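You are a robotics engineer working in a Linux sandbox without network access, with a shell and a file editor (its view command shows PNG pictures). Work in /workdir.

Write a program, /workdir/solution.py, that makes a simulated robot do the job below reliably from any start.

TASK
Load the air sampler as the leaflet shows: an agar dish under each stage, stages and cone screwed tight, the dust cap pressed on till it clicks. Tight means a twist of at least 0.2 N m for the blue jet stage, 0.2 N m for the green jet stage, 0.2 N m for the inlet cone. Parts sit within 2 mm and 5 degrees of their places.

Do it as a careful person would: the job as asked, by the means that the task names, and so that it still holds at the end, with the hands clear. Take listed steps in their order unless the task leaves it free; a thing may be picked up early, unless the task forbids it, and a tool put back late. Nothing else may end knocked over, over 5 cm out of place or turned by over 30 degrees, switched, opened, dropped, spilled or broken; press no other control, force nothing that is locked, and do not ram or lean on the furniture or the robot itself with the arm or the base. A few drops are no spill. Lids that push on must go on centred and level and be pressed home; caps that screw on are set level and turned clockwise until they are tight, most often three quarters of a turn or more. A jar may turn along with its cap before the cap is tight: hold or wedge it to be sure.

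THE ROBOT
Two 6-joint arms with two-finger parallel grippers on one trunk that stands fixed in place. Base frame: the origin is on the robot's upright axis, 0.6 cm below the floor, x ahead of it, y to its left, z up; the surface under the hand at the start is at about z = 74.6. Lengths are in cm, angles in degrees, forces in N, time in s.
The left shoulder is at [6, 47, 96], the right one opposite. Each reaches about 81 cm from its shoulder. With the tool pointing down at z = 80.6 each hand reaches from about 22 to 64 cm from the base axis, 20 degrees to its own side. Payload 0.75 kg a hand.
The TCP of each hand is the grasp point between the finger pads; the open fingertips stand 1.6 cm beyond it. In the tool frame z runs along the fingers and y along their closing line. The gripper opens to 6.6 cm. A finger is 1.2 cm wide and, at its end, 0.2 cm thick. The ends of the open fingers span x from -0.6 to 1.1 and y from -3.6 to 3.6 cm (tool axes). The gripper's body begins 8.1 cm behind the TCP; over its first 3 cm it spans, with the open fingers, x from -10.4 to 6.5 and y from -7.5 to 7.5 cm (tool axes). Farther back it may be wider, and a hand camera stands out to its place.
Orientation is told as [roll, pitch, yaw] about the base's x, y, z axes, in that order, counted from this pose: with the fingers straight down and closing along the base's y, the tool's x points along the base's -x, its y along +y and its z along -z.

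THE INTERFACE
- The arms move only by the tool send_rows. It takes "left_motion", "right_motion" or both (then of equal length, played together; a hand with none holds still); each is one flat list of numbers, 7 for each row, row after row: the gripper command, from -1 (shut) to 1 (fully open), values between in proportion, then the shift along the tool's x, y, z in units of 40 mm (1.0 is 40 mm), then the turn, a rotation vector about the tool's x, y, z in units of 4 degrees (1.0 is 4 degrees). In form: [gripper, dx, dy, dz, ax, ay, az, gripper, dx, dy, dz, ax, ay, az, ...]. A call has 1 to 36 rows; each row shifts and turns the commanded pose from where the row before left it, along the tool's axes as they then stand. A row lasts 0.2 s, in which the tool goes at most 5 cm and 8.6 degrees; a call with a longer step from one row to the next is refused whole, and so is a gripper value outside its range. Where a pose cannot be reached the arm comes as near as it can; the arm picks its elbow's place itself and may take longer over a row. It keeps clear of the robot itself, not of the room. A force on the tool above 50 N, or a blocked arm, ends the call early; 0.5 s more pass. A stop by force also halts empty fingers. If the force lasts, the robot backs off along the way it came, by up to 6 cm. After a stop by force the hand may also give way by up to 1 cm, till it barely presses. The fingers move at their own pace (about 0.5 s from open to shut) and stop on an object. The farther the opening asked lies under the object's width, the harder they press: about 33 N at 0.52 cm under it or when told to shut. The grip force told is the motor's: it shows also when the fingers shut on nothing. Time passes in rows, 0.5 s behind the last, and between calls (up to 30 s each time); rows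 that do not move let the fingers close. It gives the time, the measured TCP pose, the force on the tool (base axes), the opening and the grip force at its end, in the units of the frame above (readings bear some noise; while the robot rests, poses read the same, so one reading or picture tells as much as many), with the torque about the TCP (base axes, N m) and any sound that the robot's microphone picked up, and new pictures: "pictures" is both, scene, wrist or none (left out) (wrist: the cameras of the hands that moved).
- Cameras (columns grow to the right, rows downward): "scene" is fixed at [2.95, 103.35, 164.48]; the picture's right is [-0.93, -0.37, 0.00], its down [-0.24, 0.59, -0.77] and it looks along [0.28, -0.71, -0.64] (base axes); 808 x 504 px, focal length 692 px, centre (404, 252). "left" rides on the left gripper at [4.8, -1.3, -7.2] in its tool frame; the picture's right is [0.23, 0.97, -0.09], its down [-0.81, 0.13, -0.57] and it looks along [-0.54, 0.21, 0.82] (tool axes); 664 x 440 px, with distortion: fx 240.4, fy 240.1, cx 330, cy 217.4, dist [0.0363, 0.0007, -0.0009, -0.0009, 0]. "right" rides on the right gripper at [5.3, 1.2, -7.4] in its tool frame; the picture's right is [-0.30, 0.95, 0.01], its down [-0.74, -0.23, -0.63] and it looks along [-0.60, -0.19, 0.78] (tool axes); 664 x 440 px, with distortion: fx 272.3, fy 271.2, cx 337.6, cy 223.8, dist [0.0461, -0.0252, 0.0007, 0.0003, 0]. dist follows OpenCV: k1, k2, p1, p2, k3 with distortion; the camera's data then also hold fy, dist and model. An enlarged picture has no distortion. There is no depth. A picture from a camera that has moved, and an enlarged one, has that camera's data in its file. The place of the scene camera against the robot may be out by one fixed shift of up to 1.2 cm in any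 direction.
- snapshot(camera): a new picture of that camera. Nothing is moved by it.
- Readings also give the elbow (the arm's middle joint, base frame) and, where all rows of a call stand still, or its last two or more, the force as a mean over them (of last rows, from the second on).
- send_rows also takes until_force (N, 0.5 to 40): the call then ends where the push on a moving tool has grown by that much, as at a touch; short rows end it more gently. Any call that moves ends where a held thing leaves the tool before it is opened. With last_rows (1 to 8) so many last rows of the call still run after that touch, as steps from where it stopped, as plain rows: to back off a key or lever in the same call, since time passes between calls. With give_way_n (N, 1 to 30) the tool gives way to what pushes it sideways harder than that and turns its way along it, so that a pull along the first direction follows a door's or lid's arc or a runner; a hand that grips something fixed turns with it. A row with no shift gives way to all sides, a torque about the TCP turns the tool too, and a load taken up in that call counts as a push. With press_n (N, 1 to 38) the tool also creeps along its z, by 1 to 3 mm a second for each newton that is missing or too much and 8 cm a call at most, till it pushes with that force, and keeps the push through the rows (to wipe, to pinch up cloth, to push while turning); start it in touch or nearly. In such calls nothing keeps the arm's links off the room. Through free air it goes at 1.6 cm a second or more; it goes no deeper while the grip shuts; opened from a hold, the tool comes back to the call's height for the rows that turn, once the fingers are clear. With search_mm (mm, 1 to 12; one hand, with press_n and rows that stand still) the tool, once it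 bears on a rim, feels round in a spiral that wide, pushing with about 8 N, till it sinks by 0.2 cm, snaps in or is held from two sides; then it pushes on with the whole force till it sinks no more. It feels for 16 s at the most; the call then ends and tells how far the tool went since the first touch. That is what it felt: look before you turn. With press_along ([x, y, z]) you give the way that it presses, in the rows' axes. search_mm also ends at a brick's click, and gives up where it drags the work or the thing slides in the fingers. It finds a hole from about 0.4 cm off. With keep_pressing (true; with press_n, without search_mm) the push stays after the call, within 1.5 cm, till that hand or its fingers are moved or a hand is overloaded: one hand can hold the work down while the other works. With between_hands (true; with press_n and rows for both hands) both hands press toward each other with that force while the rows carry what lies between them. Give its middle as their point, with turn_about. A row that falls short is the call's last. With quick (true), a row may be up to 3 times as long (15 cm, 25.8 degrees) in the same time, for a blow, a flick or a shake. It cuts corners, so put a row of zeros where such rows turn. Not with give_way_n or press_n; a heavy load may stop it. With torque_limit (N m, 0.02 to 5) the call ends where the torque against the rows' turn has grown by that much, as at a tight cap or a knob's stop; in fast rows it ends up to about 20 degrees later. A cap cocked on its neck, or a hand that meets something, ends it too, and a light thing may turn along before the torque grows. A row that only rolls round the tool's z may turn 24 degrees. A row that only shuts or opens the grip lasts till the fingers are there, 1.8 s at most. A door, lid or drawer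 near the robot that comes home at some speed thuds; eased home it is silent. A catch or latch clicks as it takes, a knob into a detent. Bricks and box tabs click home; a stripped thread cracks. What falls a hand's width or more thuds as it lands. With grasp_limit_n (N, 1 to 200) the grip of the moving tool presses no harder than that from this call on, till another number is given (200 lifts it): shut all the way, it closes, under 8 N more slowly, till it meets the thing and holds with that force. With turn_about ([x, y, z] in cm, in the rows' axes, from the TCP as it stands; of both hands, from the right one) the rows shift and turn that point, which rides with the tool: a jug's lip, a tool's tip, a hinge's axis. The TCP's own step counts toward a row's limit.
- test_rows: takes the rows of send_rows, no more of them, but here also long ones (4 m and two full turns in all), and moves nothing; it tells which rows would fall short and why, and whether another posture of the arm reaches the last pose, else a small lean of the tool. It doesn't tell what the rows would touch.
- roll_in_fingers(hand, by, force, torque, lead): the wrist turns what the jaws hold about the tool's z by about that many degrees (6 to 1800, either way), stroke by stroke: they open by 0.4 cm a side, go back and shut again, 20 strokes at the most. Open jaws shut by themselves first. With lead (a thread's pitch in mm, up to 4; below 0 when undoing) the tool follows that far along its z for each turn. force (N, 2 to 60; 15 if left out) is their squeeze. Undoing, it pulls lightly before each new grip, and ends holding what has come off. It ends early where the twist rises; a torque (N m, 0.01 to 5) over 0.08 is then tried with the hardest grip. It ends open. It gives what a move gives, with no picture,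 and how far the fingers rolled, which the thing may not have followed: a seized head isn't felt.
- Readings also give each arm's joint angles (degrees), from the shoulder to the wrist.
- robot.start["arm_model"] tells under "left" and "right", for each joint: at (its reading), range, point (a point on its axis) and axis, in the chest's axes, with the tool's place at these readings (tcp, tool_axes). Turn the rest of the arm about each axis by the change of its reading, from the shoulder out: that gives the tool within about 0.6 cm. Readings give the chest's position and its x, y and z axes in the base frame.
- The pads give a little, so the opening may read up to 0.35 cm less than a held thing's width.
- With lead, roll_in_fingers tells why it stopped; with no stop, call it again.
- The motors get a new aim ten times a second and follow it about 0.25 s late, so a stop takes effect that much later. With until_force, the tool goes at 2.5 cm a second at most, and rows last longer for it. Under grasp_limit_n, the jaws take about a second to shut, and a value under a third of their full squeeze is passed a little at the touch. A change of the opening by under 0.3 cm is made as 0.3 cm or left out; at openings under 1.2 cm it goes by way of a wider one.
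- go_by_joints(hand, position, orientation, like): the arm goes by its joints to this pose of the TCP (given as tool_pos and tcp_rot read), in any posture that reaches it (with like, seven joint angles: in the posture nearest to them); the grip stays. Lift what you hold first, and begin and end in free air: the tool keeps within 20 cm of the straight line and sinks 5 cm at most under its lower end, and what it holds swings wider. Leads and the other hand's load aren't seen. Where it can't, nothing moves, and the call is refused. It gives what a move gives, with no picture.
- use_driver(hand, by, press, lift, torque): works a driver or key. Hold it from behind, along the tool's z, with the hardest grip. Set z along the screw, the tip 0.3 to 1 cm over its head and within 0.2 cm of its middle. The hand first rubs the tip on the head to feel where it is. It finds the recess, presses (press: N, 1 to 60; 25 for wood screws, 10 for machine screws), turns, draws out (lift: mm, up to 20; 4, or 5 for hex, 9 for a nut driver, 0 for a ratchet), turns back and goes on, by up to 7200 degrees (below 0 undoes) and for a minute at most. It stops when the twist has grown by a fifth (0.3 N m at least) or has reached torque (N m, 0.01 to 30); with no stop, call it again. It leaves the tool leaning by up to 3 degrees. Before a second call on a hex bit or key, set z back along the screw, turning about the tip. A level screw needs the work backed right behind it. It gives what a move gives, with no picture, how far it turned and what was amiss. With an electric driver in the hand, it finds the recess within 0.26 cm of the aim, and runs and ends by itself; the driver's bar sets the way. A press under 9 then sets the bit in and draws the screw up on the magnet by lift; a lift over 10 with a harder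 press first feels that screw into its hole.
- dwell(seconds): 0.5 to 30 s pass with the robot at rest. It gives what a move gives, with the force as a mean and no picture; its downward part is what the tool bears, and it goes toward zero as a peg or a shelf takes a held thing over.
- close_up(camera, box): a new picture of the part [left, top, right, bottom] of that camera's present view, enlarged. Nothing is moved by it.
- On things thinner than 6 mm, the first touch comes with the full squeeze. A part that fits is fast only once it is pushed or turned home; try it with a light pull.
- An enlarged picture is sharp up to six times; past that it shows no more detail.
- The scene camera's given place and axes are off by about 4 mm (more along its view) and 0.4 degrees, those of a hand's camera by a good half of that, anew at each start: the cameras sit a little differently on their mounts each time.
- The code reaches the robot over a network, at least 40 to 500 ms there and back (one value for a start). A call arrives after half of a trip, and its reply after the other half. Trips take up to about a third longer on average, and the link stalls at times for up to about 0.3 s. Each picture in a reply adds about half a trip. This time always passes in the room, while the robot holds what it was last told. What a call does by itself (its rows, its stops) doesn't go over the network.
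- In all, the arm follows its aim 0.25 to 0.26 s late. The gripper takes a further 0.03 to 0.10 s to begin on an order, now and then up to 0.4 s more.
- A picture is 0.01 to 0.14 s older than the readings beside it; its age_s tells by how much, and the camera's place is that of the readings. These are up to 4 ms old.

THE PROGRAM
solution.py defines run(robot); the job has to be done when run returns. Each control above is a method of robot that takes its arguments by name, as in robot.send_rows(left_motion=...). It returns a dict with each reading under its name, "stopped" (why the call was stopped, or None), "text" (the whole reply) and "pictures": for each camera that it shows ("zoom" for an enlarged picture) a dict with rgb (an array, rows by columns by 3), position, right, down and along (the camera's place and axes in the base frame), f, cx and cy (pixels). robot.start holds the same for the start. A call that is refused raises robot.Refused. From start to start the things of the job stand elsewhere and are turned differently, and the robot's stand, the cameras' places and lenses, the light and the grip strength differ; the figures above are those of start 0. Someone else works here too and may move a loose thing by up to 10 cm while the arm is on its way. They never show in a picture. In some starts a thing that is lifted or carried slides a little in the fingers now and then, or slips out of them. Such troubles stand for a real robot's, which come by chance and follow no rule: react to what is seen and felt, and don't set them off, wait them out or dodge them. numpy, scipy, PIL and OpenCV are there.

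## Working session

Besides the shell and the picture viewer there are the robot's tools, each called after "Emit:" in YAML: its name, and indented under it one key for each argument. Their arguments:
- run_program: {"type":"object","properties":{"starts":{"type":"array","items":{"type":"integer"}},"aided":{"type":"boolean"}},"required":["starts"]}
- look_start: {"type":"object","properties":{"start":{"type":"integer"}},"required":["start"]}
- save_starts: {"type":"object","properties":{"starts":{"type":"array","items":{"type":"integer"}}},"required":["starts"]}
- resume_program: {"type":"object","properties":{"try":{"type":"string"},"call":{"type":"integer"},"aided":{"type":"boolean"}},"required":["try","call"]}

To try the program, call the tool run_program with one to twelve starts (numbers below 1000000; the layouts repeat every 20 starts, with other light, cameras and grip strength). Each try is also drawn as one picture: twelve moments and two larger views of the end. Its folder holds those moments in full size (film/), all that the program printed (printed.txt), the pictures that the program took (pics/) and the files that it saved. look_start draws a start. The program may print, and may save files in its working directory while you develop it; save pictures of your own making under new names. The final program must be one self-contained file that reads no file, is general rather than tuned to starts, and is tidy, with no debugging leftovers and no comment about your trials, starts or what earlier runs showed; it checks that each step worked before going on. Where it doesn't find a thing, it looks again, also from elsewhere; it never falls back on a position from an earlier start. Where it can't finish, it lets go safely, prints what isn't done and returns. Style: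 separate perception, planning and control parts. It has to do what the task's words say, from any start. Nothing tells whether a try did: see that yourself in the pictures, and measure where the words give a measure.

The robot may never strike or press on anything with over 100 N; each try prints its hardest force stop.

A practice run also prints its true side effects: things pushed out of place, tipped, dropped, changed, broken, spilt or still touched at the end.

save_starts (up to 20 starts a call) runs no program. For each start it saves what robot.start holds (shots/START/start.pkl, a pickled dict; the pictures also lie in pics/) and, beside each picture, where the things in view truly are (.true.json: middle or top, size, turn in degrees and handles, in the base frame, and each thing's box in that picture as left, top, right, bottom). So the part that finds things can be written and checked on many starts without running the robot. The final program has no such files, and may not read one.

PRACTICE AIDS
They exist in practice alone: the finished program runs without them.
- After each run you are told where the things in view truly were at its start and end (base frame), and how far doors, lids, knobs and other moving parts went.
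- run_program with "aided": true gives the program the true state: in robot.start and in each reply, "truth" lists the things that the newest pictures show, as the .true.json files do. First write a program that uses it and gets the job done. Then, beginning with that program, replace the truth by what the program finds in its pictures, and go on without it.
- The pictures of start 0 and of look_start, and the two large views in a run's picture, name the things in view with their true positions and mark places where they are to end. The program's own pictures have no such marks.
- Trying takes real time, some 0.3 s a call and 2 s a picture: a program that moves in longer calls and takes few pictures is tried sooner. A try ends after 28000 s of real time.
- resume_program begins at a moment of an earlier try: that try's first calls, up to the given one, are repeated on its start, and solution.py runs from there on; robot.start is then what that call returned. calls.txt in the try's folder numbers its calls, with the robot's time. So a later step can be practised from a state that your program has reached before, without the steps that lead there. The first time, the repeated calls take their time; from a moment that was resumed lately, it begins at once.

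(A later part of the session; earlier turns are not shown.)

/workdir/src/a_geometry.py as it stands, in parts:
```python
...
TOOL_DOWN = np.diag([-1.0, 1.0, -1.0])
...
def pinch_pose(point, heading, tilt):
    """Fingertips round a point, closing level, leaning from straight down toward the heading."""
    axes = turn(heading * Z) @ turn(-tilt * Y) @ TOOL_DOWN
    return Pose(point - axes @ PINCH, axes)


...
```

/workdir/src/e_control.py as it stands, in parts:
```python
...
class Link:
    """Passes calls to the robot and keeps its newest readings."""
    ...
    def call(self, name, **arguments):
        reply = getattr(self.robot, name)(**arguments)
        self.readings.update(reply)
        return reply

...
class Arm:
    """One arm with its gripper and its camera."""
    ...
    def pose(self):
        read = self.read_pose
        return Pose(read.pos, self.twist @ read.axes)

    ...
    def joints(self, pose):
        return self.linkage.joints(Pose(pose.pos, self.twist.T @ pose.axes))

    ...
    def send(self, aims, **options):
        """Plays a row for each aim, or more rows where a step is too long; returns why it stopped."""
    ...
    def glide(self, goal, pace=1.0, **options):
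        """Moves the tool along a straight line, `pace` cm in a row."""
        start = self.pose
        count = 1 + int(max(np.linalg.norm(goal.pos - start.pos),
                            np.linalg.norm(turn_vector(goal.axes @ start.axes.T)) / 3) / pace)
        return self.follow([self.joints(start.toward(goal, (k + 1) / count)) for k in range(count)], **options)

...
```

```bash
cd /workdir && cat src/e_control.py dev/exp1.py dev/hooks.py
```

```text
# ======================================================================================
# Control: the link to the robot, and arms that make up for their joints' friction
# ======================================================================================

class Link:
    """Passes calls to the robot and keeps its newest readings."""

    def __init__(self, robot):
        self.robot = robot
        self.readings = dict(robot.start)

    def call(self, name, **arguments):
        reply = getattr(self.robot, name)(**arguments)
        self.readings.update(reply)
        return reply

    def enlarge(self, camera, box):
        return self.call("close_up", camera=camera, box=box)["pictures"]["zoom"]


class SceneEye:
    """The fixed camera."""

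    def __init__(self, link):
        self.link = link
        self.camera = Camera.of(link.robot.start["pictures"]["scene"])

    def view(self, box):
        picture = self.link.enlarge("scene", box)
        return View(picture["rgb"], Camera.of(picture))


class Friction:
    """How far each joint stays behind its aim, moving up or down; learnt as the arm moves."""

    def __init__(self, linkage):
        self.linkage = linkage
        self.learnt = np.zeros((2, 6))

    def bounds(self, q):
        stretch = flat_length(self.linkage.chain(q)[1] - self.linkage.shoulder) / 50
        rising = [-0.16, -1.7 + 1.2 * stretch, -0.5, -0.1, -0.1, -0.15]
        falling = [0.16, -0.55 + 2.5 * stretch, 0.45, 0.1, 0.35, 0.15]
        return np.array([rising, falling]) + self.learnt

    def lag(self, q, senses):
        """Joint angles less their aims; a sense of zero leaves a joint in the middle of its play."""
        rising, falling = self.bounds(q)
        return (rising + falling) / 2 + senses * (rising - falling) / 2

    def learn(self, q, aim, senses):
        miss = np.clip(q - aim - self.lag(q, senses), -1, 1)
        self.learnt[0] += miss * np.select([senses > 0, senses < 0], [0.6, 0.15])
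        self.learnt[1] += miss * np.select([senses < 0, senses > 0], [0.6, 0.15])


class Arm:
    """One arm with its gripper and its camera."""
    ROW_SHIFT, ROW_TURN, ROWS_PER_CALL = 4.0, 4.0, 36
    LEAST_MOVE = np.array([0.02, 0.03, 0.05, 0.03, 0.03, 0.03])

    def __init__(self, link, side):
        start = link.robot.start
        self.link, self.side = link, side
        self.linkage = Linkage(start["arm_model"][side], start["chest position"])
        self.friction = Friction(self.linkage)
        self.aim = self.read_pose
        self.asked_opening = FULL_OPENING
        self.twist = np.eye(3)      # from the tool's axes as read to those seen by the camera
        self.camera_shift = np.zeros(3)
        self.mounted_camera = Camera.of(start["pictures"][side]).in_tool(self.read_pose)

    def reading(self, name):
        return np.array(self.link.readings[f"{self.side}_{name}"], float)

    @property
    def read_pose(self):
        rotation = Rotation.from_euler("xyz", self.reading("tcp_rot"), degrees=True).as_matrix()
        return Pose(self.reading("tool_pos"), rotation @ TOOL_DOWN)

    @property
    def pose(self):
        read = self.read_pose
        return Pose(read.pos, self.twist @ read.axes)

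    @property
    def opening(self):
        return float(self.reading("gripper_width"))

    @property
    def fingers(self):
        return Fingers(self.pose, self.opening)

    @property
    def camera(self):
        return self.mounted_camera.in_world(self.pose)

    def joints(self, pose):
        return self.linkage.joints(Pose(pose.pos, self.twist.T @ pose.axes))

    def view(self, box):
        picture = self.link.enlarge(self.side, box)
        return View(picture["rgb"], replace(Camera.of(picture), eye=self.camera.eye, axes=self.camera.axes))

    def calibrate_camera(self):
        """Finds where the camera sits against the fingertips; tells whether that worked."""
        pose = self.pose
        shift, quality = fit_fingers(self.view(self.camera.box_round(pose.to_world(PINCH), 4.2)), self.fingers)
        if quality > 0.8:
            self.mounted_camera = replace(self.mounted_camera, eye=self.mounted_camera.eye - shift @ pose.axes)
        return quality > 0.8

    def level_by(self, upright):
        """Corrects the tool's axes by a body seen just now that stands upright; returns that body."""
        seen = upright.in_tool(self.pose)
        self.twist = turn_onto(upright.axis, Z) @ self.twist
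        return seen.in_world(self.pose)

    def send(self, aims, **options):
        """Plays a row for each aim, or more rows where a step is too long; returns why it stopped."""
        rows = []
        for aim in aims:
            start = self.aim
            count = 1 + int(max(np.linalg.norm(aim.pos - start.pos) / 4.8,
                                np.linalg.norm(turn_vector(start.axes.T @ aim.axes)) / 8.2))
            for k in range(count):
                step = start.toward(aim, (k + 1) / count)
                rows.append([2 * self.asked_opening / FULL_OPENING - 1,
                             *(self.aim.to_tool(step.pos) / self.ROW_SHIFT),
                             *(turn_vector(self.aim.axes.T @ step.axes) / self.ROW_TURN)])
                self.aim = step
        for k in range(0, len(rows), self.ROWS_PER_CALL):
            motion = {f"{self.side}_motion": np.ravel(rows[k:k + self.ROWS_PER_CALL]).tolist()}
            stopped = self.link.call("send_rows", **motion, **options)["stopped"]
            if stopped:
                return stopped
        return None

    def follow(self, path, learn=True, **options):
        """Moves through a list of joint angles, with each aim set ahead by its joint's lag."""
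        path = np.array([self.joints(self.pose), *path])
        steps = np.diff(path, axis=0)
        senses = np.sign(steps) * (np.abs(steps).sum(0) > self.LEAST_MOVE)
        stations = zip([path[0], *path[1:], path[-1]], [0.7 * senses[0], *senses, senses[-1]])
        aims = [q - self.friction.lag(q, sense) for q, sense in stations]
        stopped = self.send([self.linkage.pose(aim) for aim in aims], **options)
        if learn and not stopped:
            self.friction.learn(self.joints(self.pose), aims[-1], senses[-1])
        return stopped

    def glide(self, goal, pace=1.0, **options):
        """Moves the tool along a straight line, `pace` cm in a row."""
        start = self.pose
        count = 1 + int(max(np.linalg.norm(goal.pos - start.pos),
                            np.linalg.norm(turn_vector(goal.axes @ start.axes.T)) / 3) / pace)
        return self.follow([self.joints(start.toward(goal, (k + 1) / count)) for k in range(count)], **options)

    def settle(self, goal, sideways=0.05, upward=0.08, tries=8):
        """Moves to a pose and corrects until the readings agree with it."""
        for _ in range(tries):
            pose = self.pose
            miss = goal.to_world(PINCH) - pose.to_world(PINCH)
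            askew = np.linalg.norm(turn_vector(goal.axes @ pose.axes.T))
            if flat_length(miss) < sideways and abs(miss[2]) < upward and askew < 0.8:
                return True
            self.glide(goal, 0.6)
        return False

    def set_fingers(self, opening, force=200, rows=4):
        self.asked_opening = min(opening, FULL_OPENING)
        return self.send([self.aim] * rows, grasp_limit_n=force)


def st(a, tag=''):
    p = a.pose
    print('#%d' % a.link.n, tag, 'pinch', p.to_world(PINCH), 'F', a.reading('wrist_force'), 'T', a.reading('ft_torque'), 'w', a.opening, a.reading('grasp_force'), 'hd %.1f' % bearing(-p.axes[:, 0]))
def look(a, guess, doubt, blockers=(), rad=None):
    v = a.view(a.camera.box_round(guess.middle, rad or guess.radius + doubt.across + .5))
    return fit_body(v, guess, doubt, (a.fingers, *blockers))
def truth(link, *names):
    T = link.call('snapshot', camera='scene')['truth']
    print('   TRUTH', [(t['name'][:5], t['centre'], t['foot_top_z'], t['yaw'], t['tilt']) for t in T if t['name'].split()[0] in names])
def settle(a, goal, **k):
    n = a.link.n; ok = a.settle(goal, **k); print('   settle', ok, a.link.n - n, a.pose.to_world(PINCH) - goal.to_world(PINCH))
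def pick(a, body, tilt, force, hd=None, test=False):
    hd = bearing(body.foot - a.linkage.shoulder) if hd is None else hd
    p = a.pose; a.glide(p.shifted(Z * max(0, 95 - p.pos[2])), 2)
    g = pinch_pose(body.grip_point, hd, tilt); a.glide(g.shifted(Z * (95 - g.pos[2])), 2.5); a.glide(g.shifted(6 * Z), 1.5)
    m = look(a, body, Doubt(2.5, 2, 5)); print('look', m.quality, m.body.foot - body.foot, np.degrees(m.body.axis[:2])); body = a.level_by(m.body)
    settle(a, pinch_pose(body.at(body.shape.height + .7), hd, tilt), sideways=.1, upward=.2)
    m = look(a, body, Doubt(.6, .6, 2)); print('look', m.quality, m.body.foot - body.foot, np.degrees(m.body.axis[:2])); body = a.level_by(m.body)
    settle(a, pinch_pose(body.at(body.shape.height + .5), hd, tilt), sideways=.07, upward=.2)
    g = pinch_pose(body.grip_point, hd, tilt)
    a.glide(g, .3); print('   down', a.pose.to_world(PINCH) - body.grip_point); settle(a, g, sideways=.1, upward=.08)
    for f in ((3, 5, 8, 12) if test else ()):
        a.set_fingers(0, f, 8); st(a, 'grip %d' % f)
    a.set_fingers(0, force, 8); st(a, 'grip')
    held = body.in_tool(a.pose)
    a.glide(a.pose.shifted(3 * Z), .7); st(a, 'lift')
    m = look(a, held.in_world(a.pose), Doubt(.6, .6, 5)); h2 = m.body.in_tool(a.pose)
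    print('held', m.quality, held.grip_point, held.axis, '->', h2.grip_point, h2.axis)
    return h2
def place(a, o, held, seat, base, tilt, hd, clear):
    """seat: foot of the part when it first touches, in the observer's frame"""
    p = a.pose; a.glide(p.shifted(Z * max(0, 96 - p.pos[2])), 2)
    def goal(foot, held):
        g = pinch_pose(np.zeros(3), hd, tilt); g = g.turned(turn_onto(held.in_world(g).axis, Z), g.pos)
        return g.shifted(foot - held.in_world(g).foot)
    g = goal(seat + Z * (clear + 3), held); a.glide(g.shifted(Z * max(0, 96 - g.pos[2])), 2); a.glide(g, 1)
    off = np.zeros(3)
    for k, hgt in enumerate((clear, clear, .25, .25, None)):
        guess = held.in_world(a.pose).shifted(off)
        v = o.view(o.camera.box_round((guess.middle + base.middle) / 2, 6 if k == 0 else 4.5))
        m = fit_body(v, guess, Doubt(2.5, 2.5, 4) if k == 0 else Doubt(.5, .5, 2), () if k == 0 else (Fingers(a.pose.shifted(off), a.opening), base))
        b = fit_body(v, base, Doubt(.3, .3, 1), (m.body,))
        print('obs %.2f %.2f' % (m.quality, b.quality), 'vs guess', m.body.foot - guess.foot, 'vs seat', m.body.foot - seat, 'tilt', np.degrees(m.body.axis[:2]), 'base', b.body.foot - base.foot, np.degrees(b.body.axis[:2]))
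        if k in (2, 4):
            hw = held.in_world(a.pose); v2 = a.view(a.camera.box_round(hw.foot, 4.5)); m2 = fit_body(v2, hw, Doubt(.3, .3, 2), (a.fingers,))
            b2 = fit_body(v2, base.shifted(-off), Doubt(.4, .4, 1), (a.fingers, m2.body))
            print('    own %.2f %.2f' % (m2.quality, b2.quality), 'vs seat', m2.body.foot - b2.body.foot - (seat - base.foot), np.degrees(m2.body.axis[:2]), np.degrees(b2.body.axis[:2]))
        a.twist = turn_onto(guess.axis, m.body.axis) @ a.twist
        off = m.body.foot - held.in_world(a.pose).foot
        if hgt is not None: settle(a, goal(seat - off + hgt * Z, held), upward=.15)
    for d in (-.1, -.45, -.8):
        a.glide(goal(seat - off + d * Z, held), .15, learn=False); st(a, 'lower'); print('     foot-seat', held.in_world(a.pose).foot + off - seat)
    return off
def run(robot):
    link = Link(robot); L, R = Arm(link, 'left'), Arm(link, 'right')
    T = {t['name'].split()[0]: t for t in robot.start['truth']}
    z0 = T['red']['foot_top_z'][0]
    s, sx, a, o, dish, hds = {73.9: (1.076, [47.0, 14.8], L, R, 'yellow', None), 73.0: (1.007, [45.4, -11.8], R, L, 'red', 85), 74.1: (1.024, [48.3, 4.9], L, R, 'yellow', None)}[z0]
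    B = lambda n, sh: Body(sh, np.r_[T[n]['centre'][:2], z0], Z, s)
    print(L.calibrate_camera(), R.calibrate_camera())
    sock = Body(SOCKET, np.r_[sx, z0 + 6 * s], Z, s)
    hd = bearing(sock.foot - o.linkage.shoulder)
    o.glide(pinch_pose(sock.at(2) + turn(hd * Z) @ [-16, 0, 10], hd, 40), 2.5)
    m = look(o, sock, Doubt(3, 3, 5)); sock = o.level_by(m.body); m = look(o, sock, Doubt(.5, .5, 2)); print('socket', m.quality, m.body.foot - sock.foot); sock = o.level_by(m.body)
    tilt = 22; hd = bearing(sock.foot - a.linkage.shoulder)
    held = pick(a, B(dish, DISH), tilt, 8, hd=hds, test=True)
    place(a, o, held, sock.at(1.6), sock, tilt, hd, .8)
    a.set_fingers(6.6); a.glide(a.pose.shifted(4 * Z), .7)
    m = look(o, sock.stacked(DISH, 1.3), Doubt(.6, .6, 6), (sock,)); print('dish', m.quality, m.body.foot - sock.at(1.3), np.degrees(m.body.axis[:2])); truth(link, dish)
    held = pick(a, B('green' if z0 == 73.9 else 'blue', STAGE), tilt, 15, test=True)
    off = place(a, o, held, sock.at(1.6), sock, tilt, hd + 40, 1.7)
    def obs():
        guess = held.in_world(a.pose).shifted(off)
        m = look(o, guess, Doubt(.6, .6, 5), (Fingers(a.pose.shifted(off), a.opening),)); print('   stage %.2f' % m.quality, m.body.foot - sock.at(.8), np.degrees(m.body.axis[:2]))
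    obs(); truth(link, 'blue', 'green')
    p0 = a.pose; c = held.in_world(p0).foot
    for k in range(1, 9):
        a.follow([a.joints(p0.turned(turn(-(10 * k - d) * Z), c).shifted(-.6 * Z)) for d in (5, 0)], learn=False); st(a, 'turn')
        if k % 4 == 0: obs()
    a.set_fingers(6.6); a.glide(a.pose.shifted(3 * Z), .7)
    m = look(o, sock.stacked(STAGE, 1.3), Doubt(.6, .6, 6)); print('stage', m.quality, m.body.foot - sock.at(.8), np.degrees(m.body.axis[:2])); truth(link, 'blue', 'green')

# ---- development hooks ----
import pickle, time
np.set_printoptions(precision=2, suppress=True, linewidth=220)
LOG = []
VERB = [True]
def _wrap():
    global fit_body
    call0 = Link.call
    def call(self, name, **a):
        r = call0(self, name, **a); self.n = getattr(self, 'n', 0) + 1; NCALL[0] = self.n
        LOG.append(('call', self.n, name, a, {k: v for k, v in r.items() if k != 'pictures'}))
        extra = [l for l in r['text'].split('\n') if not l.startswith(('left_', 'right_', 'chest', 'time_s', 'left joints', 'right joints')) and 'f, cx and cy' not in l]
        if r['stopped'] or extra: print('   #%d' % self.n, name, 'STOP' if r['stopped'] else '', r['stopped'] or '', extra)
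        return r
    Link.call = call
    learn0 = Friction.learn
    def learn(self, q, aim, senses):
        LOG.append(('lag', self.linkage.sense, q, aim, senses, self.lag(q, senses))); learn0(self, q, aim, senses)
    Friction.learn = learn
    fit0 = fit_body
    def fit_body(view, guess, doubt, blockers=()):
        m = fit0(view, guess, doubt, blockers)
        LOG.append(('fit', NCALL[0], view.rgb, _plain(view.camera), _plain(guess), _plain(doubt), [_plain(b) for b in blockers], _plain(m)))
        return m
NCALL = [0]
def _plain(o):
    if isinstance(o, Shape): return ('shape', [k for k in ('SOCKET', 'STAGE', 'DISH', 'CONE', 'CAP') if globals()[k] is o][0])
    if hasattr(o, '__dataclass_fields__'): return ('obj', type(o).__name__, {k: _plain(getattr(o, k)) for k in o.__dataclass_fields__})
    return o
_wrap()
_run0 = run
def run(robot):
    try: _run0(robot)
    finally: pickle.dump(LOG, open('log.pkl', 'wb'))
```

```bash
cd /workdir && cat runs/006_start6/printed.txt; echo ------; cat runs/006_start12/printed.txt
```

```text
True True
socket 0.8779731127197518 [-0.   -0.01  0.01]
look 0.87146529562982 [-0.36  0.46 -0.21] [2.02 0.28]
   settle True 1 [ 0.06 -0.04  0.08]
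look 0.8616504854368932 [ 0.02 -0.01  0.04] [-0.07 -0.  ]
   settle True 5 [-0.01  0.03 -0.04]
   down [0.12 0.07 0.06]
   settle True 1 [0.   0.08 0.02]
#19 grip 3 pinch [49.21 34.61 74.59] F [-5.9  1.3  5.2] T [ 0.11  0.19 -0.06] w 5.29 4.1 hd -16.3
#20 grip 5 pinch [49.21 34.61 74.59] F [-5.5  1.4  5.7] T [ 0.1   0.15 -0.07] w 5.29 4.1 hd -16.3
#21 grip 8 pinch [49.21 34.6  74.59] F [-5.1  1.1  7. ] T [ 0.13  0.17 -0.06] w 5.29 6.4 hd -16.3
#22 grip 12 pinch [49.2  34.59 74.59] F [-5.1  2.1  5.5] T [ 0.12  0.18 -0.06] w 5.25 12.2 hd -16.3
#23 grip pinch [49.2  34.58 74.59] F [-5.1  2.2  5.4] T [ 0.14  0.19 -0.06] w 5.29 7.6 hd -16.3
#24 lift pinch [49.61 34.47 77.46] F [-2.1 -0.8 -8.6] T [-0.13 -0.29  0.08] w 5.29 7.3 hd -16.1
held 0.9194805194805195 [0.34 0.03 1.63] [-0.37 -0.   -0.93] -> [0.33 0.01 1.59] [-0.37 -0.   -0.93]
obs 0.59 0.84 vs guess [ 0.14 -0.69  0.2 ] vs seat [ 0.16 -0.57  3.9 ] tilt [-0.34  0.61] base [-0.02  0.   -0.01] [0.17 0.06]
   settle True 3 [-0.04 -0.02 -0.08]
obs 0.85 0.87 vs guess [ 0.03  0.03 -0.03] vs seat [-0.01  0.01  0.7 ] tilt [ 0.18 -0.4 ] base [-0.02  0.   -0.  ] [0.1  0.03]
   settle True 0 [-0.01  0.   -0.1 ]
obs 0.87 0.88 vs guess [ 0.  0. -0.] vs seat [-0.01  0.01  0.7 ] tilt [ 0.2 -0.4] base [-0.02  0.   -0.  ] [0.09 0.02]
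    own 0.86 0.86 vs seat [-0.03 -0.07  0.79] [ 0.05 -0.35] [ 0.38 -0.27]
   settle False 8 [ 0.16 -0.1   0.13]
obs 0.88 0.87 vs guess [ 0.06 -0.11  0.08] vs seat [ 0.22 -0.22  0.46] tilt [-0.05  0.09] base [-0.01  0.01 -0.02] [0.1  0.05]
   settle True 1 [ 0.05  0.01 -0.01]
obs 0.85 0.88 vs guess [-0.06  0.07 -0.11] vs seat [-0.01  0.08  0.14] tilt [ 0.42 -0.24] base [-0.01  0.01 -0.02] [0.13 0.06]
    own 0.88 0.89 vs seat [-0.03  0.01  0.24] [ 0.28 -0.04] [ 0.49 -0.37]
#48 lower pinch [46.89 15.65 82.34] F [ 2.  -1.4  4.8] T [0.17 0.33 0.01] w 5.29 6.9 hd -38.1
     foot-seat [-0.07  0.08 -0.15]
#49 lower pinch [46.9  15.66 82.14] F [-4.   2.4  7.9] T [ 0.24  0.28 -0.07] w 5.25 7.5 hd -37.5
     foot-seat [-0.06  0.09 -0.35]
#50 lower pinch [47.11 15.49 82.05] F [-3.   4.8  9. ] T [0.22 0.33 0.  ] w 5.25 6.8 hd -37.3
     foot-seat [ 0.16 -0.09 -0.44]
dish 0.7639344262295082 [-0.17 -0.55 -0.67] [-0.16  1.48]
   #54 snapshot   ['taken']
   TRUTH [('yello', [47.0, 14.9, 82.2], [81.5, 82.9], -160.0, 0)]
look 0.911651728553137 [ 0.15  0.95 -0.27] [-0.17 -0.72]
   settle True 4 [-0.03  0.03 -0.06]
look 0.9144869215291751 [0.03 0.01 0.05] [ 0.  -0.1]
   settle True 0 [-0.06  0.02  0.1 ]
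   down [-0.22  0.18 -0.07]
   settle True 4 [ 0.05 -0.04 -0.02]
#69 grip 3 pinch [32.83 19.93 76.96] F [-1.2  0.3  3.5] T [-0.2  -0.28 -0.04] w 5.96 3.9 hd -46.2
#70 grip 5 pinch [32.83 19.93 76.96] F [-2.1  0.1  4.5] T [-0.18 -0.26 -0.02] w 5.96 4.0 hd -46.3
#71 grip 8 pinch [32.83 19.93 76.96] F [-1.9 -0.3  4.5] T [-0.2  -0.27 -0.04] w 5.96 6.5 hd -46.3
#72 grip 12 pinch [32.83 19.93 76.96] F [-2.2  0.5  4.3] T [-0.18 -0.28 -0.01] w 5.96 12.7 hd -46.3
#73 grip pinch [32.83 19.93 76.96] F [-2.2  1.   3.6] T [-0.19 -0.25 -0.04] w 5.96 13.3 hd -46.3
#74 lift pinch [32.76 20.02 79.7 ] F [  0.3   0.5 -12.7] T [-0.26 -0.23  0.09] w 5.96 12.9 hd -45.8
held 0.9404761904761905 [ 0.43 -0.08  1.56] [-0.37 -0.   -0.93] -> [0.42 0.01 1.54] [-0.37 -0.   -0.93]
obs 0.75 0.70 vs guess [ 0.17 -0.65  0.2 ] vs seat [-0.07 -0.7   4.88] tilt [ 1.09 -0.18] base [-0.04 -0.01  0.01] [ 0.02 -0.01]
   settle False 8 [-0.19 -0.17 -0.06]
obs 0.90 0.86 vs guess [-0.05 -0.08  0.01] vs seat [-0.26 -0.27  1.65] tilt [0.58 0.59] base [-0.03 -0.   -0.01] [0.14 0.05]
   settle True 1 [ 0.02 -0.01  0.03]
obs 0.90 0.86 vs guess [-0.01 -0.06  0.02] vs seat [ 0.02 -0.05  1.75] tilt [-0.12 -0.25] base [-0.04 -0.01  0.01] [0.12 0.  ]
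    own 0.94 0.72 vs seat [ 0.03 -0.1   1.77] [ 0.02 -0.22] [0.23 0.03]
   settle True 7 [0.02 0.03 0.02]
obs 0.89 0.80 vs guess [-0.04  0.02 -0.04] vs seat [-0.03  0.06  0.23] tilt [ 0.11 -0.11] base [-0.04  0.   -0.02] [0.3  0.21]
   settle False 8 [-0.1  -0.   -0.02]
obs 0.92 0.90 vs guess [ 0.03 -0.02 -0.01] vs seat [-0.08 -0.02  0.22] tilt [0.29 0.08] base [-0.02  0.03 -0.05] [0.37 0.19]
    own 0.93 0.53 vs seat [-0.08 -0.09  0.26] [0.45 0.12] [0.54 0.11]
#110 lower pinch [47.01 15.73 84.74] F [-1.9  3.6  2. ] T [0.11 0.19 0.04] w 5.96 12.6 hd 2.2
     foot-seat [-0.08  0.08 -0.18]
#111 lower pinch [46.98 15.73 84.62] F [ 2.9 -1.8  2.9] T [0.21 0.23 0.15] w 5.92 13.1 hd 2.3
     foot-seat [-0.11  0.07 -0.3 ]
#112 lower pinch [46.87 15.73 84.27] F [-1.6  1.7  2.8] T [0.16 0.26 0.14] w 5.92 12.9 hd 2.3
     foot-seat [-0.22  0.08 -0.65]
   stage 0.86 [0.01 0.1  0.19] [-3.74 -0.5 ]
   #114 snapshot   ['taken']
   TRUTH [('blue ', [33.7, 2.7, 75.8], [73.9, 77.7], -148.0, 0), ('green', [46.8, 15.0, 83.1], [80.9, 85.3], 167.0, 4)]
#115 turn pinch [47.   15.79 83.98] F [ 12.1 -11.7  -4.7] T [0.29 0.22 0.06] w 5.92 11.7 hd -7.2
#116 turn pinch [47.   15.76 83.99] F [ 7.7 -6.9 -6.7] T [-0.06 -0.01 -0.01] w 5.92 16.4 hd -17.5
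#117 turn pinch [46.93 15.72 83.98] F [ 13.1 -12.1  -5.1] T [0.3  0.21 0.03] w 5.88 16.4 hd -27.6
#118 turn pinch [46.91 15.68 83.99] F [ 14.5 -12.4  -6.4] T [0.21 0.19 0.  ] w 5.88 15.8 hd -37.4
   stage 0.88 [-0.03  0.1   0.  ] [-0.41  0.5 ]
#120 turn pinch [46.94 15.67 84.05] F [-9.4  5.1  0.9] T [-0.11 -0.27  0.02] w 5.88 15.8 hd -47.7
#121 turn pinch [46.89 15.61 84.08] F [-10.7   5.7  -1.2] T [-0.16 -0.36  0.08] w 5.88 15.8 hd -57.4
#122 turn pinch [46.89 15.52 84.13] F [-11.2   6.    0.3] T [-0.13 -0.34  0.11] w 5.88 15.6 hd -67.6
#123 turn pinch [46.91 15.54 84.17] F [-12.    5.9   1.6] T [-0.03 -0.32  0.1 ] w 5.88 15.5 hd -77.4
   stage 0.92 [ 0.    0.16 -0.01] [-0.48  0.56]
stage 0.9417085427135679 [-0.02  0.12 -0.06] [0.16 0.05]
   #128 snapshot   ['taken']
   TRUTH [('blue ', [33.7, 2.7, 75.8], [73.9, 77.7], -148.0, 0), ('green', [46.9, 15.0, 82.9], [81.0, 84.7], 91.0, 0)]
------
True True
socket 0.8476683937823835 [ 0.03 -0.04 -0.03]
look 0.9375 [0.08 0.55 0.44] [-0.2  -1.74]
   settle True 6 [ 0.07 -0.02 -0.01]
look 0.9660194174757282 [ 0.07 -0.08  0.01] [-0.3   0.08]
   settle True 0 [0.   0.06 0.18]
   down [-1.2   0.26 -0.52]
   settle True 4 [ 0.04 -0.02 -0.03]
#22 grip 3 pinch [33.66 -1.21 74.17] F [ 4.3  5.5 -0.2] T [ 0.22 -0.19 -0.15] w 4.94 4.4 hd 85.5
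#23 grip 5 pinch [33.66 -1.21 74.17] F [4.2 6.1 0.3] T [ 0.17 -0.17 -0.15] w 4.94 4.3 hd 85.5
#24 grip 8 pinch [33.66 -1.21 74.17] F [4.9 6.3 0.7] T [ 0.25 -0.15 -0.1 ] w 4.92 9.3 hd 85.5
#25 grip 12 pinch [33.66 -1.21 74.17] F [3.9 5.5 0.3] T [ 0.21 -0.17 -0.1 ] w 4.92 9.6 hd 85.5
#26 grip pinch [33.66 -1.22 74.17] F [ 4.7  5.8 -0.5] T [ 0.22 -0.16 -0.14] w 4.92 9.9 hd 85.5
#27 lift pinch [33.33 -1.66 75.76] F [  8.1  10.1 -17.2] T [ 0.03  0.06 -0.14] w 4.92 10.5 hd 85.5
held 0.9411764705882353 [0.33 0.05 1.58] [-0.37  0.   -0.93] -> [ 0.43 -0.01  1.57] [-0.37  0.   -0.93]
   #29 send_rows STOP stopped in row 6 (right hand): the arm was blocked; the commanded pose is now the measured one ['stops so far: 1', 'stopped in row 6 (right hand): the arm was blocked; the commanded pose is now the measured one']
   #30 send_rows STOP stopped in row 4 (right hand): the force on the tool passed its limit at 80 N (the readings are from after the stop); the commanded pose is now the measured one ['stops so far: 2, the hardest at 80 N', 'stopped in row 4 (right hand): the force on the tool passed its limit at 80 N (the readings are from after the stop); the commanded pose is now the measured one']
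   #31 send_rows STOP stopped in row 4 (right hand): the force on the tool passed its limit at 80 N (the readings are from after the stop); the commanded pose is now the measured one ['stops so far: 3, the hardest at 80 N', 'stopped in row 4 (right hand): the force on the tool passed its limit at 80 N (the readings are from after the stop); the commanded pose is now the measured one']
Traceback (most recent call last):
  File "solution.py", line 792, in run
    try: _run0(robot)
         ~~~~~^^^^^^^
  File "solution.py", line 744, in run
    place(a, o, held, sock.at(1.6), sock, tilt, hd, .8)
    ~~~~~^^^^^^^^^^^^^^^^^^^^^^^^^^^^^^^^^^^^^^^^^^^^^^
  File "solution.py", line 717, in place
    v = o.view(o.camera.box_round((guess.middle + base.middle) / 2, 6 if k == 0 else 4.5))
  File "solution.py", line 606, in view
    picture = self.link.enlarge(self.side, box)
  File "solution.py", line 522, in enlarge
    return self.call("close_up", camera=camera, box=box)["pictures"]["zoom"]
           ~~~~~~~~~^^^^^^^^^^^^^^^^^^^^^^^^^^^^^^^^^^^^
  File "solution.py", line 769, in call
    r = call0(self, name, **a); self.n = getattr(self, 'n', 0) + 1; NCALL[0] = self.n
  File "solution.py", line 517, in call
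    reply = getattr(self.robot, name)(**arguments)
Refused: box must be a list of 4 entries
```

```bash
cd /workdir && ls runs/006_start12 runs/006_start12/film; cat runs/006_start12/calls.txt | tail -8; python3 - <<'E'
import pickle,numpy as np
np.set_printoptions(precision=2,suppress=True,linewidth=200)
L=pickle.load(open('runs/006_start12/log.pkl','rb'))
for e in L:
    if e[0]=='call' and e[1]>=14 and e[2]=='send_rows':
        r=e[4]; print(e[1],len(e[3].get('right_motion',[]))//7,r['right_tool_pos'],r['right_tcp_rot'],r['right_joint angles'],r['right_elbow'],r['right_wrist_force'],'L',r['left_tool_pos'],r['left_tcp_rot'])
E
```

```text
runs/006_start12:
calls.txt
film
film.png
log.pkl
pics
printed.txt
solution.py

runs/006_start12/film:
00_0s.png
01_6s.png
02_14s.png
03_14s.png
04_20s.png
05_27s.png
06_32s.png
07_38s.png
08_45s.png
09_45s.png
10_50s.png
11_52s.png
24 40.0 s send_rows
25 42.3 s send_rows
26 44.6 s send_rows
27 46.7 s send_rows
28 46.9 s close_up
29 48.9 s send_rows
30 50.2 s send_rows
31 51.5 s send_rows
14 3 [33.71, -1.31, 77.13] [0.0, -24.0, 84.5] [54.4, 39.8, 0.0, 91.6, 24.2, 29.8, -49.2] [19.79, -27.7, 115.2] [10.4, 3.8, -0.2] L [35.13, 2.04, 92.62] [-0.2, -39.9, -56.9]
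15 3 [33.6, -1.35, 77.05] [-0.1, -23.8, 85.1] [54.5, 39.8, 0.0, 91.7, 24.0, 29.9, -49.6] [19.79, -27.6, 115.2] [12.7, 6.8, -1.7] L [35.0, 1.97, 92.61] [-0.2, -39.9, -57.2]
17 7 [32.4, -1.12, 75.33] [-0.5, -22.9, 88.4] [55.7, 41.8, 0.0, 91.8, 24.7, 29.0, -52.5] [19.8, -26.82, 114.41] [1.1, 1.6, 4.7] L [35.83, 2.5, 92.64] [-0.1, -40.0, -56.1]
18 5 [33.37, -1.32, 75.64] [-0.6, -23.4, 85.6] [54.9, 41.5, 0.0, 91.8, 24.1, 28.2, -50.1] [20.0, -27.11, 114.52] [5.3, 8.2, -6.3] L [35.83, 2.5, 92.64] [-0.1, -40.0, -56.1]
19 3 [33.27, -1.48, 75.62] [-0.8, -23.1, 86.7] [54.9, 41.4, 0.0, 91.9, 23.9, 28.5, -51.0] [20.0, -27.1, 114.59] [3.3, 8.3, -8.2] L [35.83, 2.5, 92.64] [-0.1, -40.0, -56.1]
20 3 [33.72, -1.23, 75.95] [-0.6, -23.9, 84.7] [54.7, 41.3, 0.0, 91.5, 24.2, 28.2, -49.5] [20.0, -27.22, 114.59] [5.6, 7.4, -7.5] L [35.84, 2.5, 92.65] [-0.1, -40.0, -56.1]
21 3 [33.63, -1.43, 75.81] [-0.2, -23.8, 85.4] [54.4, 41.3, 0.0, 91.7, 25.3, 28.6, -51.5] [20.1, -27.3, 114.6] [4.1, 5.9, -3.6] L [35.85, 2.49, 92.66] [-0.1, -40.0, -56.1]
22 8 [33.64, -1.45, 75.8] [-0.3, -23.7, 85.6] [54.4, 41.3, 0.0, 91.7, 25.2, 28.6, -51.4] [20.1, -27.3, 114.6] [4.3, 5.5, -0.2] L [35.85, 2.48, 92.67] [-0.1, -40.0, -56.1]
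23 8 [33.64, -1.45, 75.8] [-0.3, -23.7, 85.6] [54.4, 41.3, 0.0, 91.7, 25.2, 28.6, -51.4] [20.1, -27.3, 114.6] [4.2, 6.1, 0.3] L [35.85, 2.48, 92.67] [-0.1, -40.0, -56.1]
24 8 [33.64, -1.45, 75.8] [-0.3, -23.7, 85.6] [54.4, 41.3, 0.0, 91.7, 25.2, 28.6, -51.4] [20.1, -27.3, 114.6] [4.9, 6.3, 0.7] L [35.85, 2.48, 92.67] [-0.1, -40.0, -56.1]
25 8 [33.64, -1.45, 75.8] [-0.3, -23.7, 85.6] [54.4, 41.3, 0.0, 91.7, 25.2, 28.6, -51.4] [20.1, -27.3, 114.6] [3.9, 5.5, 0.3] L [35.85, 2.48, 92.67] [-0.1, -40.0, -56.1]
26 8 [33.64, -1.46, 75.8] [-0.3, -23.7, 85.6] [54.4, 41.3, 0.0, 91.7, 25.2, 28.6, -51.4] [20.1, -27.3, 114.6] [4.7, 5.8, -0.5] L [35.85, 2.48, 92.67] [-0.1, -40.1, -56.1]
27 7 [33.33, -1.86, 77.39] [0.2, -22.4, 85.6] [54.5, 39.0, 0.0, 92.0, 22.4, 31.7, -48.5] [19.71, -27.9, 115.6] [8.1, 10.1, -17.2] L [36.0, 2.16, 93.99] [-0.6, -41.8, -55.5]
29 12 [32.05, -3.19, 77.76] [3.7, -16.8, 85.1] [54.7, 38.4, 0.0, 90.9, 18.5, 39.5, -44.2] [19.51, -28.01, 115.79] [2.9, 5.0, -1.2] L [36.08, 2.14, 94.14] [-0.5, -42.1, -55.6]
30 18 [32.17, -3.19, 75.36] [4.0, -17.9, 84.1] [54.4, 41.1, 0.0, 91.7, 21.5, 35.4, -46.7] [20.1, -27.31, 114.71] [3.6, 4.0, -0.1] L [36.04, 2.11, 94.14] [-0.5, -42.1, -55.8]
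31 27 [32.07, -3.65, 75.22] [0.8, -21.2, 93.3] [53.5, 40.0, 0.0, 95.2, 27.3, 31.8, -61.8] [20.2, -27.8, 115.1] [-3.2, -5.5, 2.9] L [36.03, 2.11, 94.14] [-0.5, -42.1, -55.8]
```

View /workdir/runs/006_start12/film.png

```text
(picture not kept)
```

```bash
cd /workdir && python3 - <<'E'
import pickle,numpy as np
np.set_printoptions(precision=2,suppress=True,linewidth=220,sign=' ',floatmode='fixed')
L=pickle.load(open('runs/006_start6/log.pkl','rb'))
pq=None;n=0
for e in L:
    if e[0]=='call': n=e[1]
    if e[0]=='lag':
        _,s,q,aim,senses,pl=e
        if pq is not None and (37<=n<=46 or 79<=n<=107): print(n,''.join('+0-'[int(1-x)] for x in senses),'want',aim+pl-pq,'got',q-pq,'lag',q-aim)
        pq=q
print(q)
E
```

```text
37 +-+--- want [ 0.13 -0.04  0.19 -0.32 -0.15 -0.05] got [ 0.01 -0.18  0.36 -0.54 -0.18 -0.31] lag [-0.17  1.96 -0.37 -0.31  0.34  0.24]
38 ++-+0+ want [ 0.12  0.14 -0.16  0.23  0.02  0.26] got [ 0.08  0.29 -0.26 -0.15 -0.25  0.67] lag [-0.15 -0.21  0.37 -0.87 -0.08  0.31]
39 +-+++- want [ 0.04 -0.15  0.10  0.38  0.27 -0.40] got [ 0.11 -0.01 -0.02 -0.08  0.22  0.17] lag [-0.07  2.18 -0.56 -1.17 -0.01  0.97]
40 --+++- want [-0.07 -0.14  0.11  0.46  0.05 -0.57] got [-0.04 -0.07 -0.04  0.41  0.12 -0.46] lag [ 0.13  2.20 -0.66 -1.04  0.08  0.85]
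41 --++-- want [-0.03 -0.08  0.15  0.05 -0.07 -0.11] got [-0.11 -0.14  0.10  0.24 -0.05 -0.30] lag [ 0.04  2.10 -0.66 -0.83  0.37  0.63]
42 +++-0+ want [ 0.08  0.07  0.05 -0.19 -0.02  0.18] got [ 0.03  0.08  0.13 -0.63 -0.03  0.44] lag [-0.16 -0.23 -0.55 -0.76  0.20  0.48]
43 +0-+0- want [ 0.05 -0.01 -0.08  0.44  0.01 -0.25] got [-0.01  0.07 -0.47  0.62  0.11 -0.41] lag [-0.20  1.03 -0.01 -0.79  0.31  0.58]
45 --+0-- want [-0.03 -0.22  0.85 -0.00 -0.52 -0.06] got [-0.18 -0.03  0.43  0.37  0.02 -0.65] lag [-0.09  2.32 -1.06 -0.33  0.91  0.05]
80 -++--+ want [-0.38  0.95  5.23 -2.11 -6.84  2.36] got [-0.48  1.11  5.27 -2.11 -6.93  2.16] lag [-0.01  0.05 -0.51 -0.26  0.43 -0.14]
81 +-00++ want [ 0.10 -0.15 -0.04 -0.00  0.10  0.20] got [ 0.03  0.05 -0.09  0.62  0.23  0.10] lag [-0.24  2.75 -0.03 -0.27  0.22 -0.15]
82 +-0--+ want [ 0.07 -0.20  0.05 -0.62 -0.13  0.09] got [-0.00 -0.09  0.10 -0.29 -0.21  0.09] lag [-0.28  2.78  0.07  0.07  0.40 -0.11]
83 +---+0 want [ 0.07 -0.11 -0.06 -0.33  0.08  0.00] got [ 0.21  0.07 -0.59 -0.62  0.11 -0.21] lag [-0.12  2.92  0.03 -0.35  0.18  0.32]
84 --++-+ want [-0.14 -0.19  0.53  0.29 -0.03  0.21] got [ 0.02 -0.36  0.86  1.24 -0.27  0.59] lag [ 0.19  2.67 -0.28 -0.57  0.20  0.27]
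85 -+--+- want [-0.16  0.17 -0.33 -0.95  0.24 -0.39] got [-0.31  0.04 -0.10 -0.63  0.07 -1.51] lag [-0.03 -0.10  0.52  0.22 -0.03  0.11]
86 ++--++ want [ 0.15  0.13 -0.23 -0.32  0.17  1.12] got [ 0.21  0.26 -0.42 -0.59  0.34  1.00] lag [-0.11  0.09  0.24 -0.18  0.21 -0.15]
87 --++-+ want [-0.06 -0.13  0.19  0.28 -0.17  0.12] got [ 0.02 -0.09  0.10  0.95 -0.03  0.37] lag [ 0.12  2.79 -0.50 -0.28  0.44  0.14]
89 --+--- want [-0.10 -0.06  0.17 -0.88 -0.18 -0.17] got [-0.03 -0.03  0.07 -1.09 -0.05 -0.47] lag [ 0.16  2.80 -0.56 -0.18  0.51  0.35]
92 -++--+ want [-0.12  1.19  1.11 -0.40 -2.20  1.19] got [-0.01  1.26  0.69 -0.98 -1.66  1.50] lag [ 0.24  0.12 -0.94 -0.68  1.00  0.31]
93 --++-- want [-0.11 -0.08  0.42  0.58 -0.54 -0.31] got [-0.15 -0.35  0.88  0.56 -0.96 -0.46] lag [ 0.16  2.51 -0.32 -0.68  0.37  0.36]
94 ++-0++ want [ 0.04  0.28 -0.46  0.02  0.42  0.16] got [ 0.13  0.30 -0.36  0.18  0.24  0.08] lag [-0.01  0.06  0.39 -0.40  0.02  0.09]
95 -0--++ want [-0.09 -0.01 -0.10 -0.16  0.18  0.07] got [-0.15  0.04 -0.52  0.06  0.36 -0.02] lag [ 0.13  1.40 -0.06 -0.23  0.27  0.03]
96 +-+--+ want [ 0.05 -0.06  0.42 -0.22 -0.18  0.09] got [-0.01  0.01  0.65 -0.28 -0.51  0.44] lag [-0.12  2.70 -0.31 -0.38  0.20  0.41]
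97 +--++- want [ 0.07 -0.07 -0.23  0.06  0.34 -0.35] got [ 0.08 -0.02  0.04 -0.08  0.26 -0.05] lag [-0.08  2.72  0.41 -0.80  0.06  0.74]
98 0--++- want [-0.02 -0.04 -0.27  0.15  0.08 -0.29] got [-0.03  0.02 -0.45  0.15  0.36 -0.33] lag [ 0.01  2.77  0.13 -0.74  0.38  0.59]
100 0000-0 want [ 0.02 -0.02  0.02 -0.02 -0.16  0.01] got [ 0.03 -0.07  0.14  0.11 -0.40 -0.12] lag [ 0.04  1.36  0.03 -0.43  0.13  0.33]
101 0+--++ want [-0.01  0.05 -0.13 -0.13  0.24  0.13] got [ 0.01  0.04 -0.06  0.01  0.03 -0.00] lag [ 0.05  0.07  0.26 -0.24  0.02  0.18]
102 00--++ want [-0.02  0.01 -0.06 -0.14  0.21  0.13] got [-0.19 -0.00  0.00  0.16  0.00 -0.28] lag [-0.14  1.39  0.30 -0.00 -0.10 -0.17]
103 +0--++ want [ 0.17  0.02 -0.06 -0.29  0.21  0.41] got [ 0.06 -0.03  0.05 -0.49 -0.00  0.38] lag [-0.20  1.36  0.39 -0.32 -0.23 -0.04]
104 ++-++0 want [ 0.11  0.05 -0.12  0.20  0.21  0.03] got [ 0.05  0.02  0.01  0.11  0.02  0.17] lag [-0.21  0.04  0.47 -0.79 -0.33  0.39]
105 ++-++- want [ 0.06  0.03 -0.13  0.09  0.19 -0.14] got [-0.00  0.07 -0.09  0.13  0.24 -0.28] lag [-0.25  0.10  0.45 -0.72 -0.20  0.38]
106 +-0--+ want [ 0.06 -0.04 -0.03 -0.04 -0.05  0.14] got [ 0.02 -0.02 -0.04 -0.23 -0.02  0.24] lag [-0.27  2.76  0.05 -0.44  0.14  0.06]
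107 +00+-- want [ 0.05 -0.02  0.01  0.19 -0.03 -0.10] got [-0.01 -0.09  0.09  0.63 -0.00 -0.60] lag [-0.30  1.35  0.13 -0.32  0.15 -0.04]
[ 31.53  26.71  87.03  19.27  52.98 -55.63]
```

```bash
cd /workdir && cat > dev/exp2.py <<'E'

def run(robot):
    link = Link(robot); a = Arm(link, 'left')
    g = pinch_pose(np.array([47, 20, 92.]), -20, 22)
    a.glide(g, 2)
    for mode in ('plain', 'roll2', 'roll4', 'joints'):
        for j, d, pre in ((0, .03, .6), (1, .03, 2.), (2, .06, 1.2)):
            q = a.joints(g); a.send([a.linkage.pose(q - pre * np.eye(6)[j]), a.linkage.pose(q + pre * np.eye(6)[j])]); q[j] += pre
            out = []; P = []
            for k in range(12):
                q[j] += d; aim = a.linkage.pose(q)
                if mode == 'plain': a.send([aim])
                elif mode == 'joints':
                    link.call('go_by_joints', hand='left', position=aim.pos.tolist(), orientation=Rotation.from_matrix(aim.axes @ TOOL_DOWN.T).as_euler('xyz', degrees=True).tolist()); a.aim = aim
                else: a.send([a.linkage.pose(q + np.eye(6)[5] * int(mode[-1])), aim])
                out.append(a.joints(a.pose)); P.append(a.pose.pos)
            out = np.array(out); P = np.array(P)
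            print(mode, j, 'dq', np.diff(out[:, j]), 'dp', np.linalg.norm(np.diff(P, axis=0), axis=1), 'spread', out.std(0), 't', link.readings['time_s'])
E
cat src/a_geometry.py src/b_fit.py src/e_control.py dev/exp2.py dev/hooks.py > solution.py
```

```text
(no output)
```

Emit:
run_program:
  starts: [6]

```text
start 6: the program ran to its end; ended at 182 s after 157 calls; force stops 0; side effects: none; picture: runs/007_start6/film.png
truly, at the start (base frame, cm): red agar dish middle [56.3, 22.9, 74.6], turned -54.0 degrees; brown agar dish middle [57.0, 33.5, 74.6], turned 168.0 degrees; yellow agar dish middle [49.3, 34.1, 74.6], turned -138.0 degrees; blue jet stage middle [33.7, 2.7, 75.8], turned -148.0 degrees; green jet stage middle [32.6, 19.1, 75.8], turned 118.0 degrees; inlet cone middle [51.5, -6.1, 76.8], turned 56.0 degrees; orange dust cap middle [43.2, -3.1, 74.7], turned -32.0 degrees
truly, at the end (base frame, cm): red agar dish middle [56.3, 22.9, 74.6], turned -54.0 degrees; brown agar dish middle [57.0, 33.5, 74.6], turned 168.0 degrees; yellow agar dish middle [49.3, 34.1, 74.6], turned -138.0 degrees; blue jet stage middle [33.7, 2.7, 75.8], turned -148.0 degrees; green jet stage middle [32.6, 19.1, 75.8], turned 118.0 degrees; inlet cone middle [51.5, -6.1, 76.8], turned 56.0 degrees; orange dust cap middle [43.2, -3.1, 74.7], turned -32.0 degrees; leaflet middle [80.0, 14.9, 86.3], turned -87.0 degrees
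plain 0 dq [ 0.09  0.1  -0.06  0.07  0.02 -0.01  0.22 -0.02  0.    0.    0.  ] dp [0.06 0.1  0.17 0.03 0.03 0.01 0.15 0.05 0.   0.   0.  ] spread [0.14 0.02 0.13 0.12 0.15 0.06] t 17.5
plain 1 dq [ 0.07  0.21  0.    0.    0.    0.   -0.    0.    0.   -0.04 -0.01] dp [0.05 0.18 0.   0.   0.   0.   0.01 0.04 0.   0.16 0.01] spread [0.03 0.09 0.11 0.02 0.07 0.05] t 30.9
plain 2 dq [ 0.11 -0.04  0.04  0.16  0.19  0.01  0.02  0.02 -0.02  0.    0.08] dp [0.08 0.04 0.01 0.1  0.16 0.03 0.01 0.01 0.01 0.   0.06] spread [0.02 0.02 0.2  0.1  0.06 0.12] t 44.4
roll2 0 dq [ 0.1   0.03  0.11  0.03  0.05  0.01  0.01  0.04 -0.    0.02 -0.05] dp [0.05 0.06 0.02 0.12 0.01 0.05 0.08 0.12 0.07 0.03 0.03] spread [0.12 0.02 0.05 0.18 0.08 0.17] t 60.7
roll2 1 dq [ 0.14  0.01  0.02  0.06 -0.02  0.2  -0.02  0.01  0.02 -0.02  0.  ] dp [0.11 0.01 0.02 0.05 0.03 0.19 0.01 0.   0.03 0.03 0.05] spread [0.02 0.14 0.03 0.1  0.07 0.2 ] t 77.3
roll2 2 dq [ 0.21  0.14  0.09 -0.08  0.22  0.09  0.04  0.21  0.05  0.01  0.02] dp [0.12 0.13 0.08 0.03 0.1  0.04 0.02 0.17 0.1  0.04 0.01] spread [0.04 0.04 0.32 0.12 0.12 0.21] t 93.3
roll4 0 dq [ 0.02  0.06  0.11 -0.02  0.04  0.07  0.04  0.02  0.    0.05  0.16] dp [0.07 0.1  0.02 0.02 0.06 0.05 0.09 0.11 0.08 0.03 0.15] spread [0.16 0.04 0.04 0.14 0.09 0.23] t 109.3
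roll4 1 dq [ 0.09 -0.01  0.12  0.09  0.1   0.04 -0.01  0.    0.04  0.02  0.01] dp [0.09 0.02 0.08 0.06 0.16 0.03 0.01 0.02 0.03 0.09 0.01] spread [0.04 0.17 0.04 0.08 0.05 0.19] t 125.4
roll4 2 dq [ 0.02  0.29 -0.03  0.02  0.08 -0.08  0.06  0.05  0.27  0.01  0.03] dp [0.07 0.13 0.06 0.02 0.04 0.05 0.05 0.05 0.22 0.02 0.03] spread [0.03 0.06 0.22 0.1  0.08 0.19] t 141.3
joints 0 dq [-0.01  0.    0.    0.    0.    0.18  0.01  0.01 -0.05  0.    0.  ] dp [0.02 0.   0.   0.   0.   0.14 0.01 0.04 0.   0.   0.  ] spread [0.09 0.01 0.03 0.11 0.05 0.14] t 154.8
joints 1 dq [ 0.    0.    0.    0.    0.    0.    0.    0.01  0.25 -0.01  0.  ] dp [0.   0.   0.   0.01 0.   0.   0.   0.04 0.24 0.01 0.  ] spread [0.01 0.11 0.02 0.02 0.1  0.01] t 168.5
joints 2 dq [ 0.06  0.    0.31  0.02  0.02  0.    0.   -0.    0.18  0.    0.21] dp [0.1  0.   0.12 0.04 0.01 0.   0.   0.03 0.16 0.   0.09] spread [0.02 0.06 0.23 0.08 0.06 0.05] t 182.2
```

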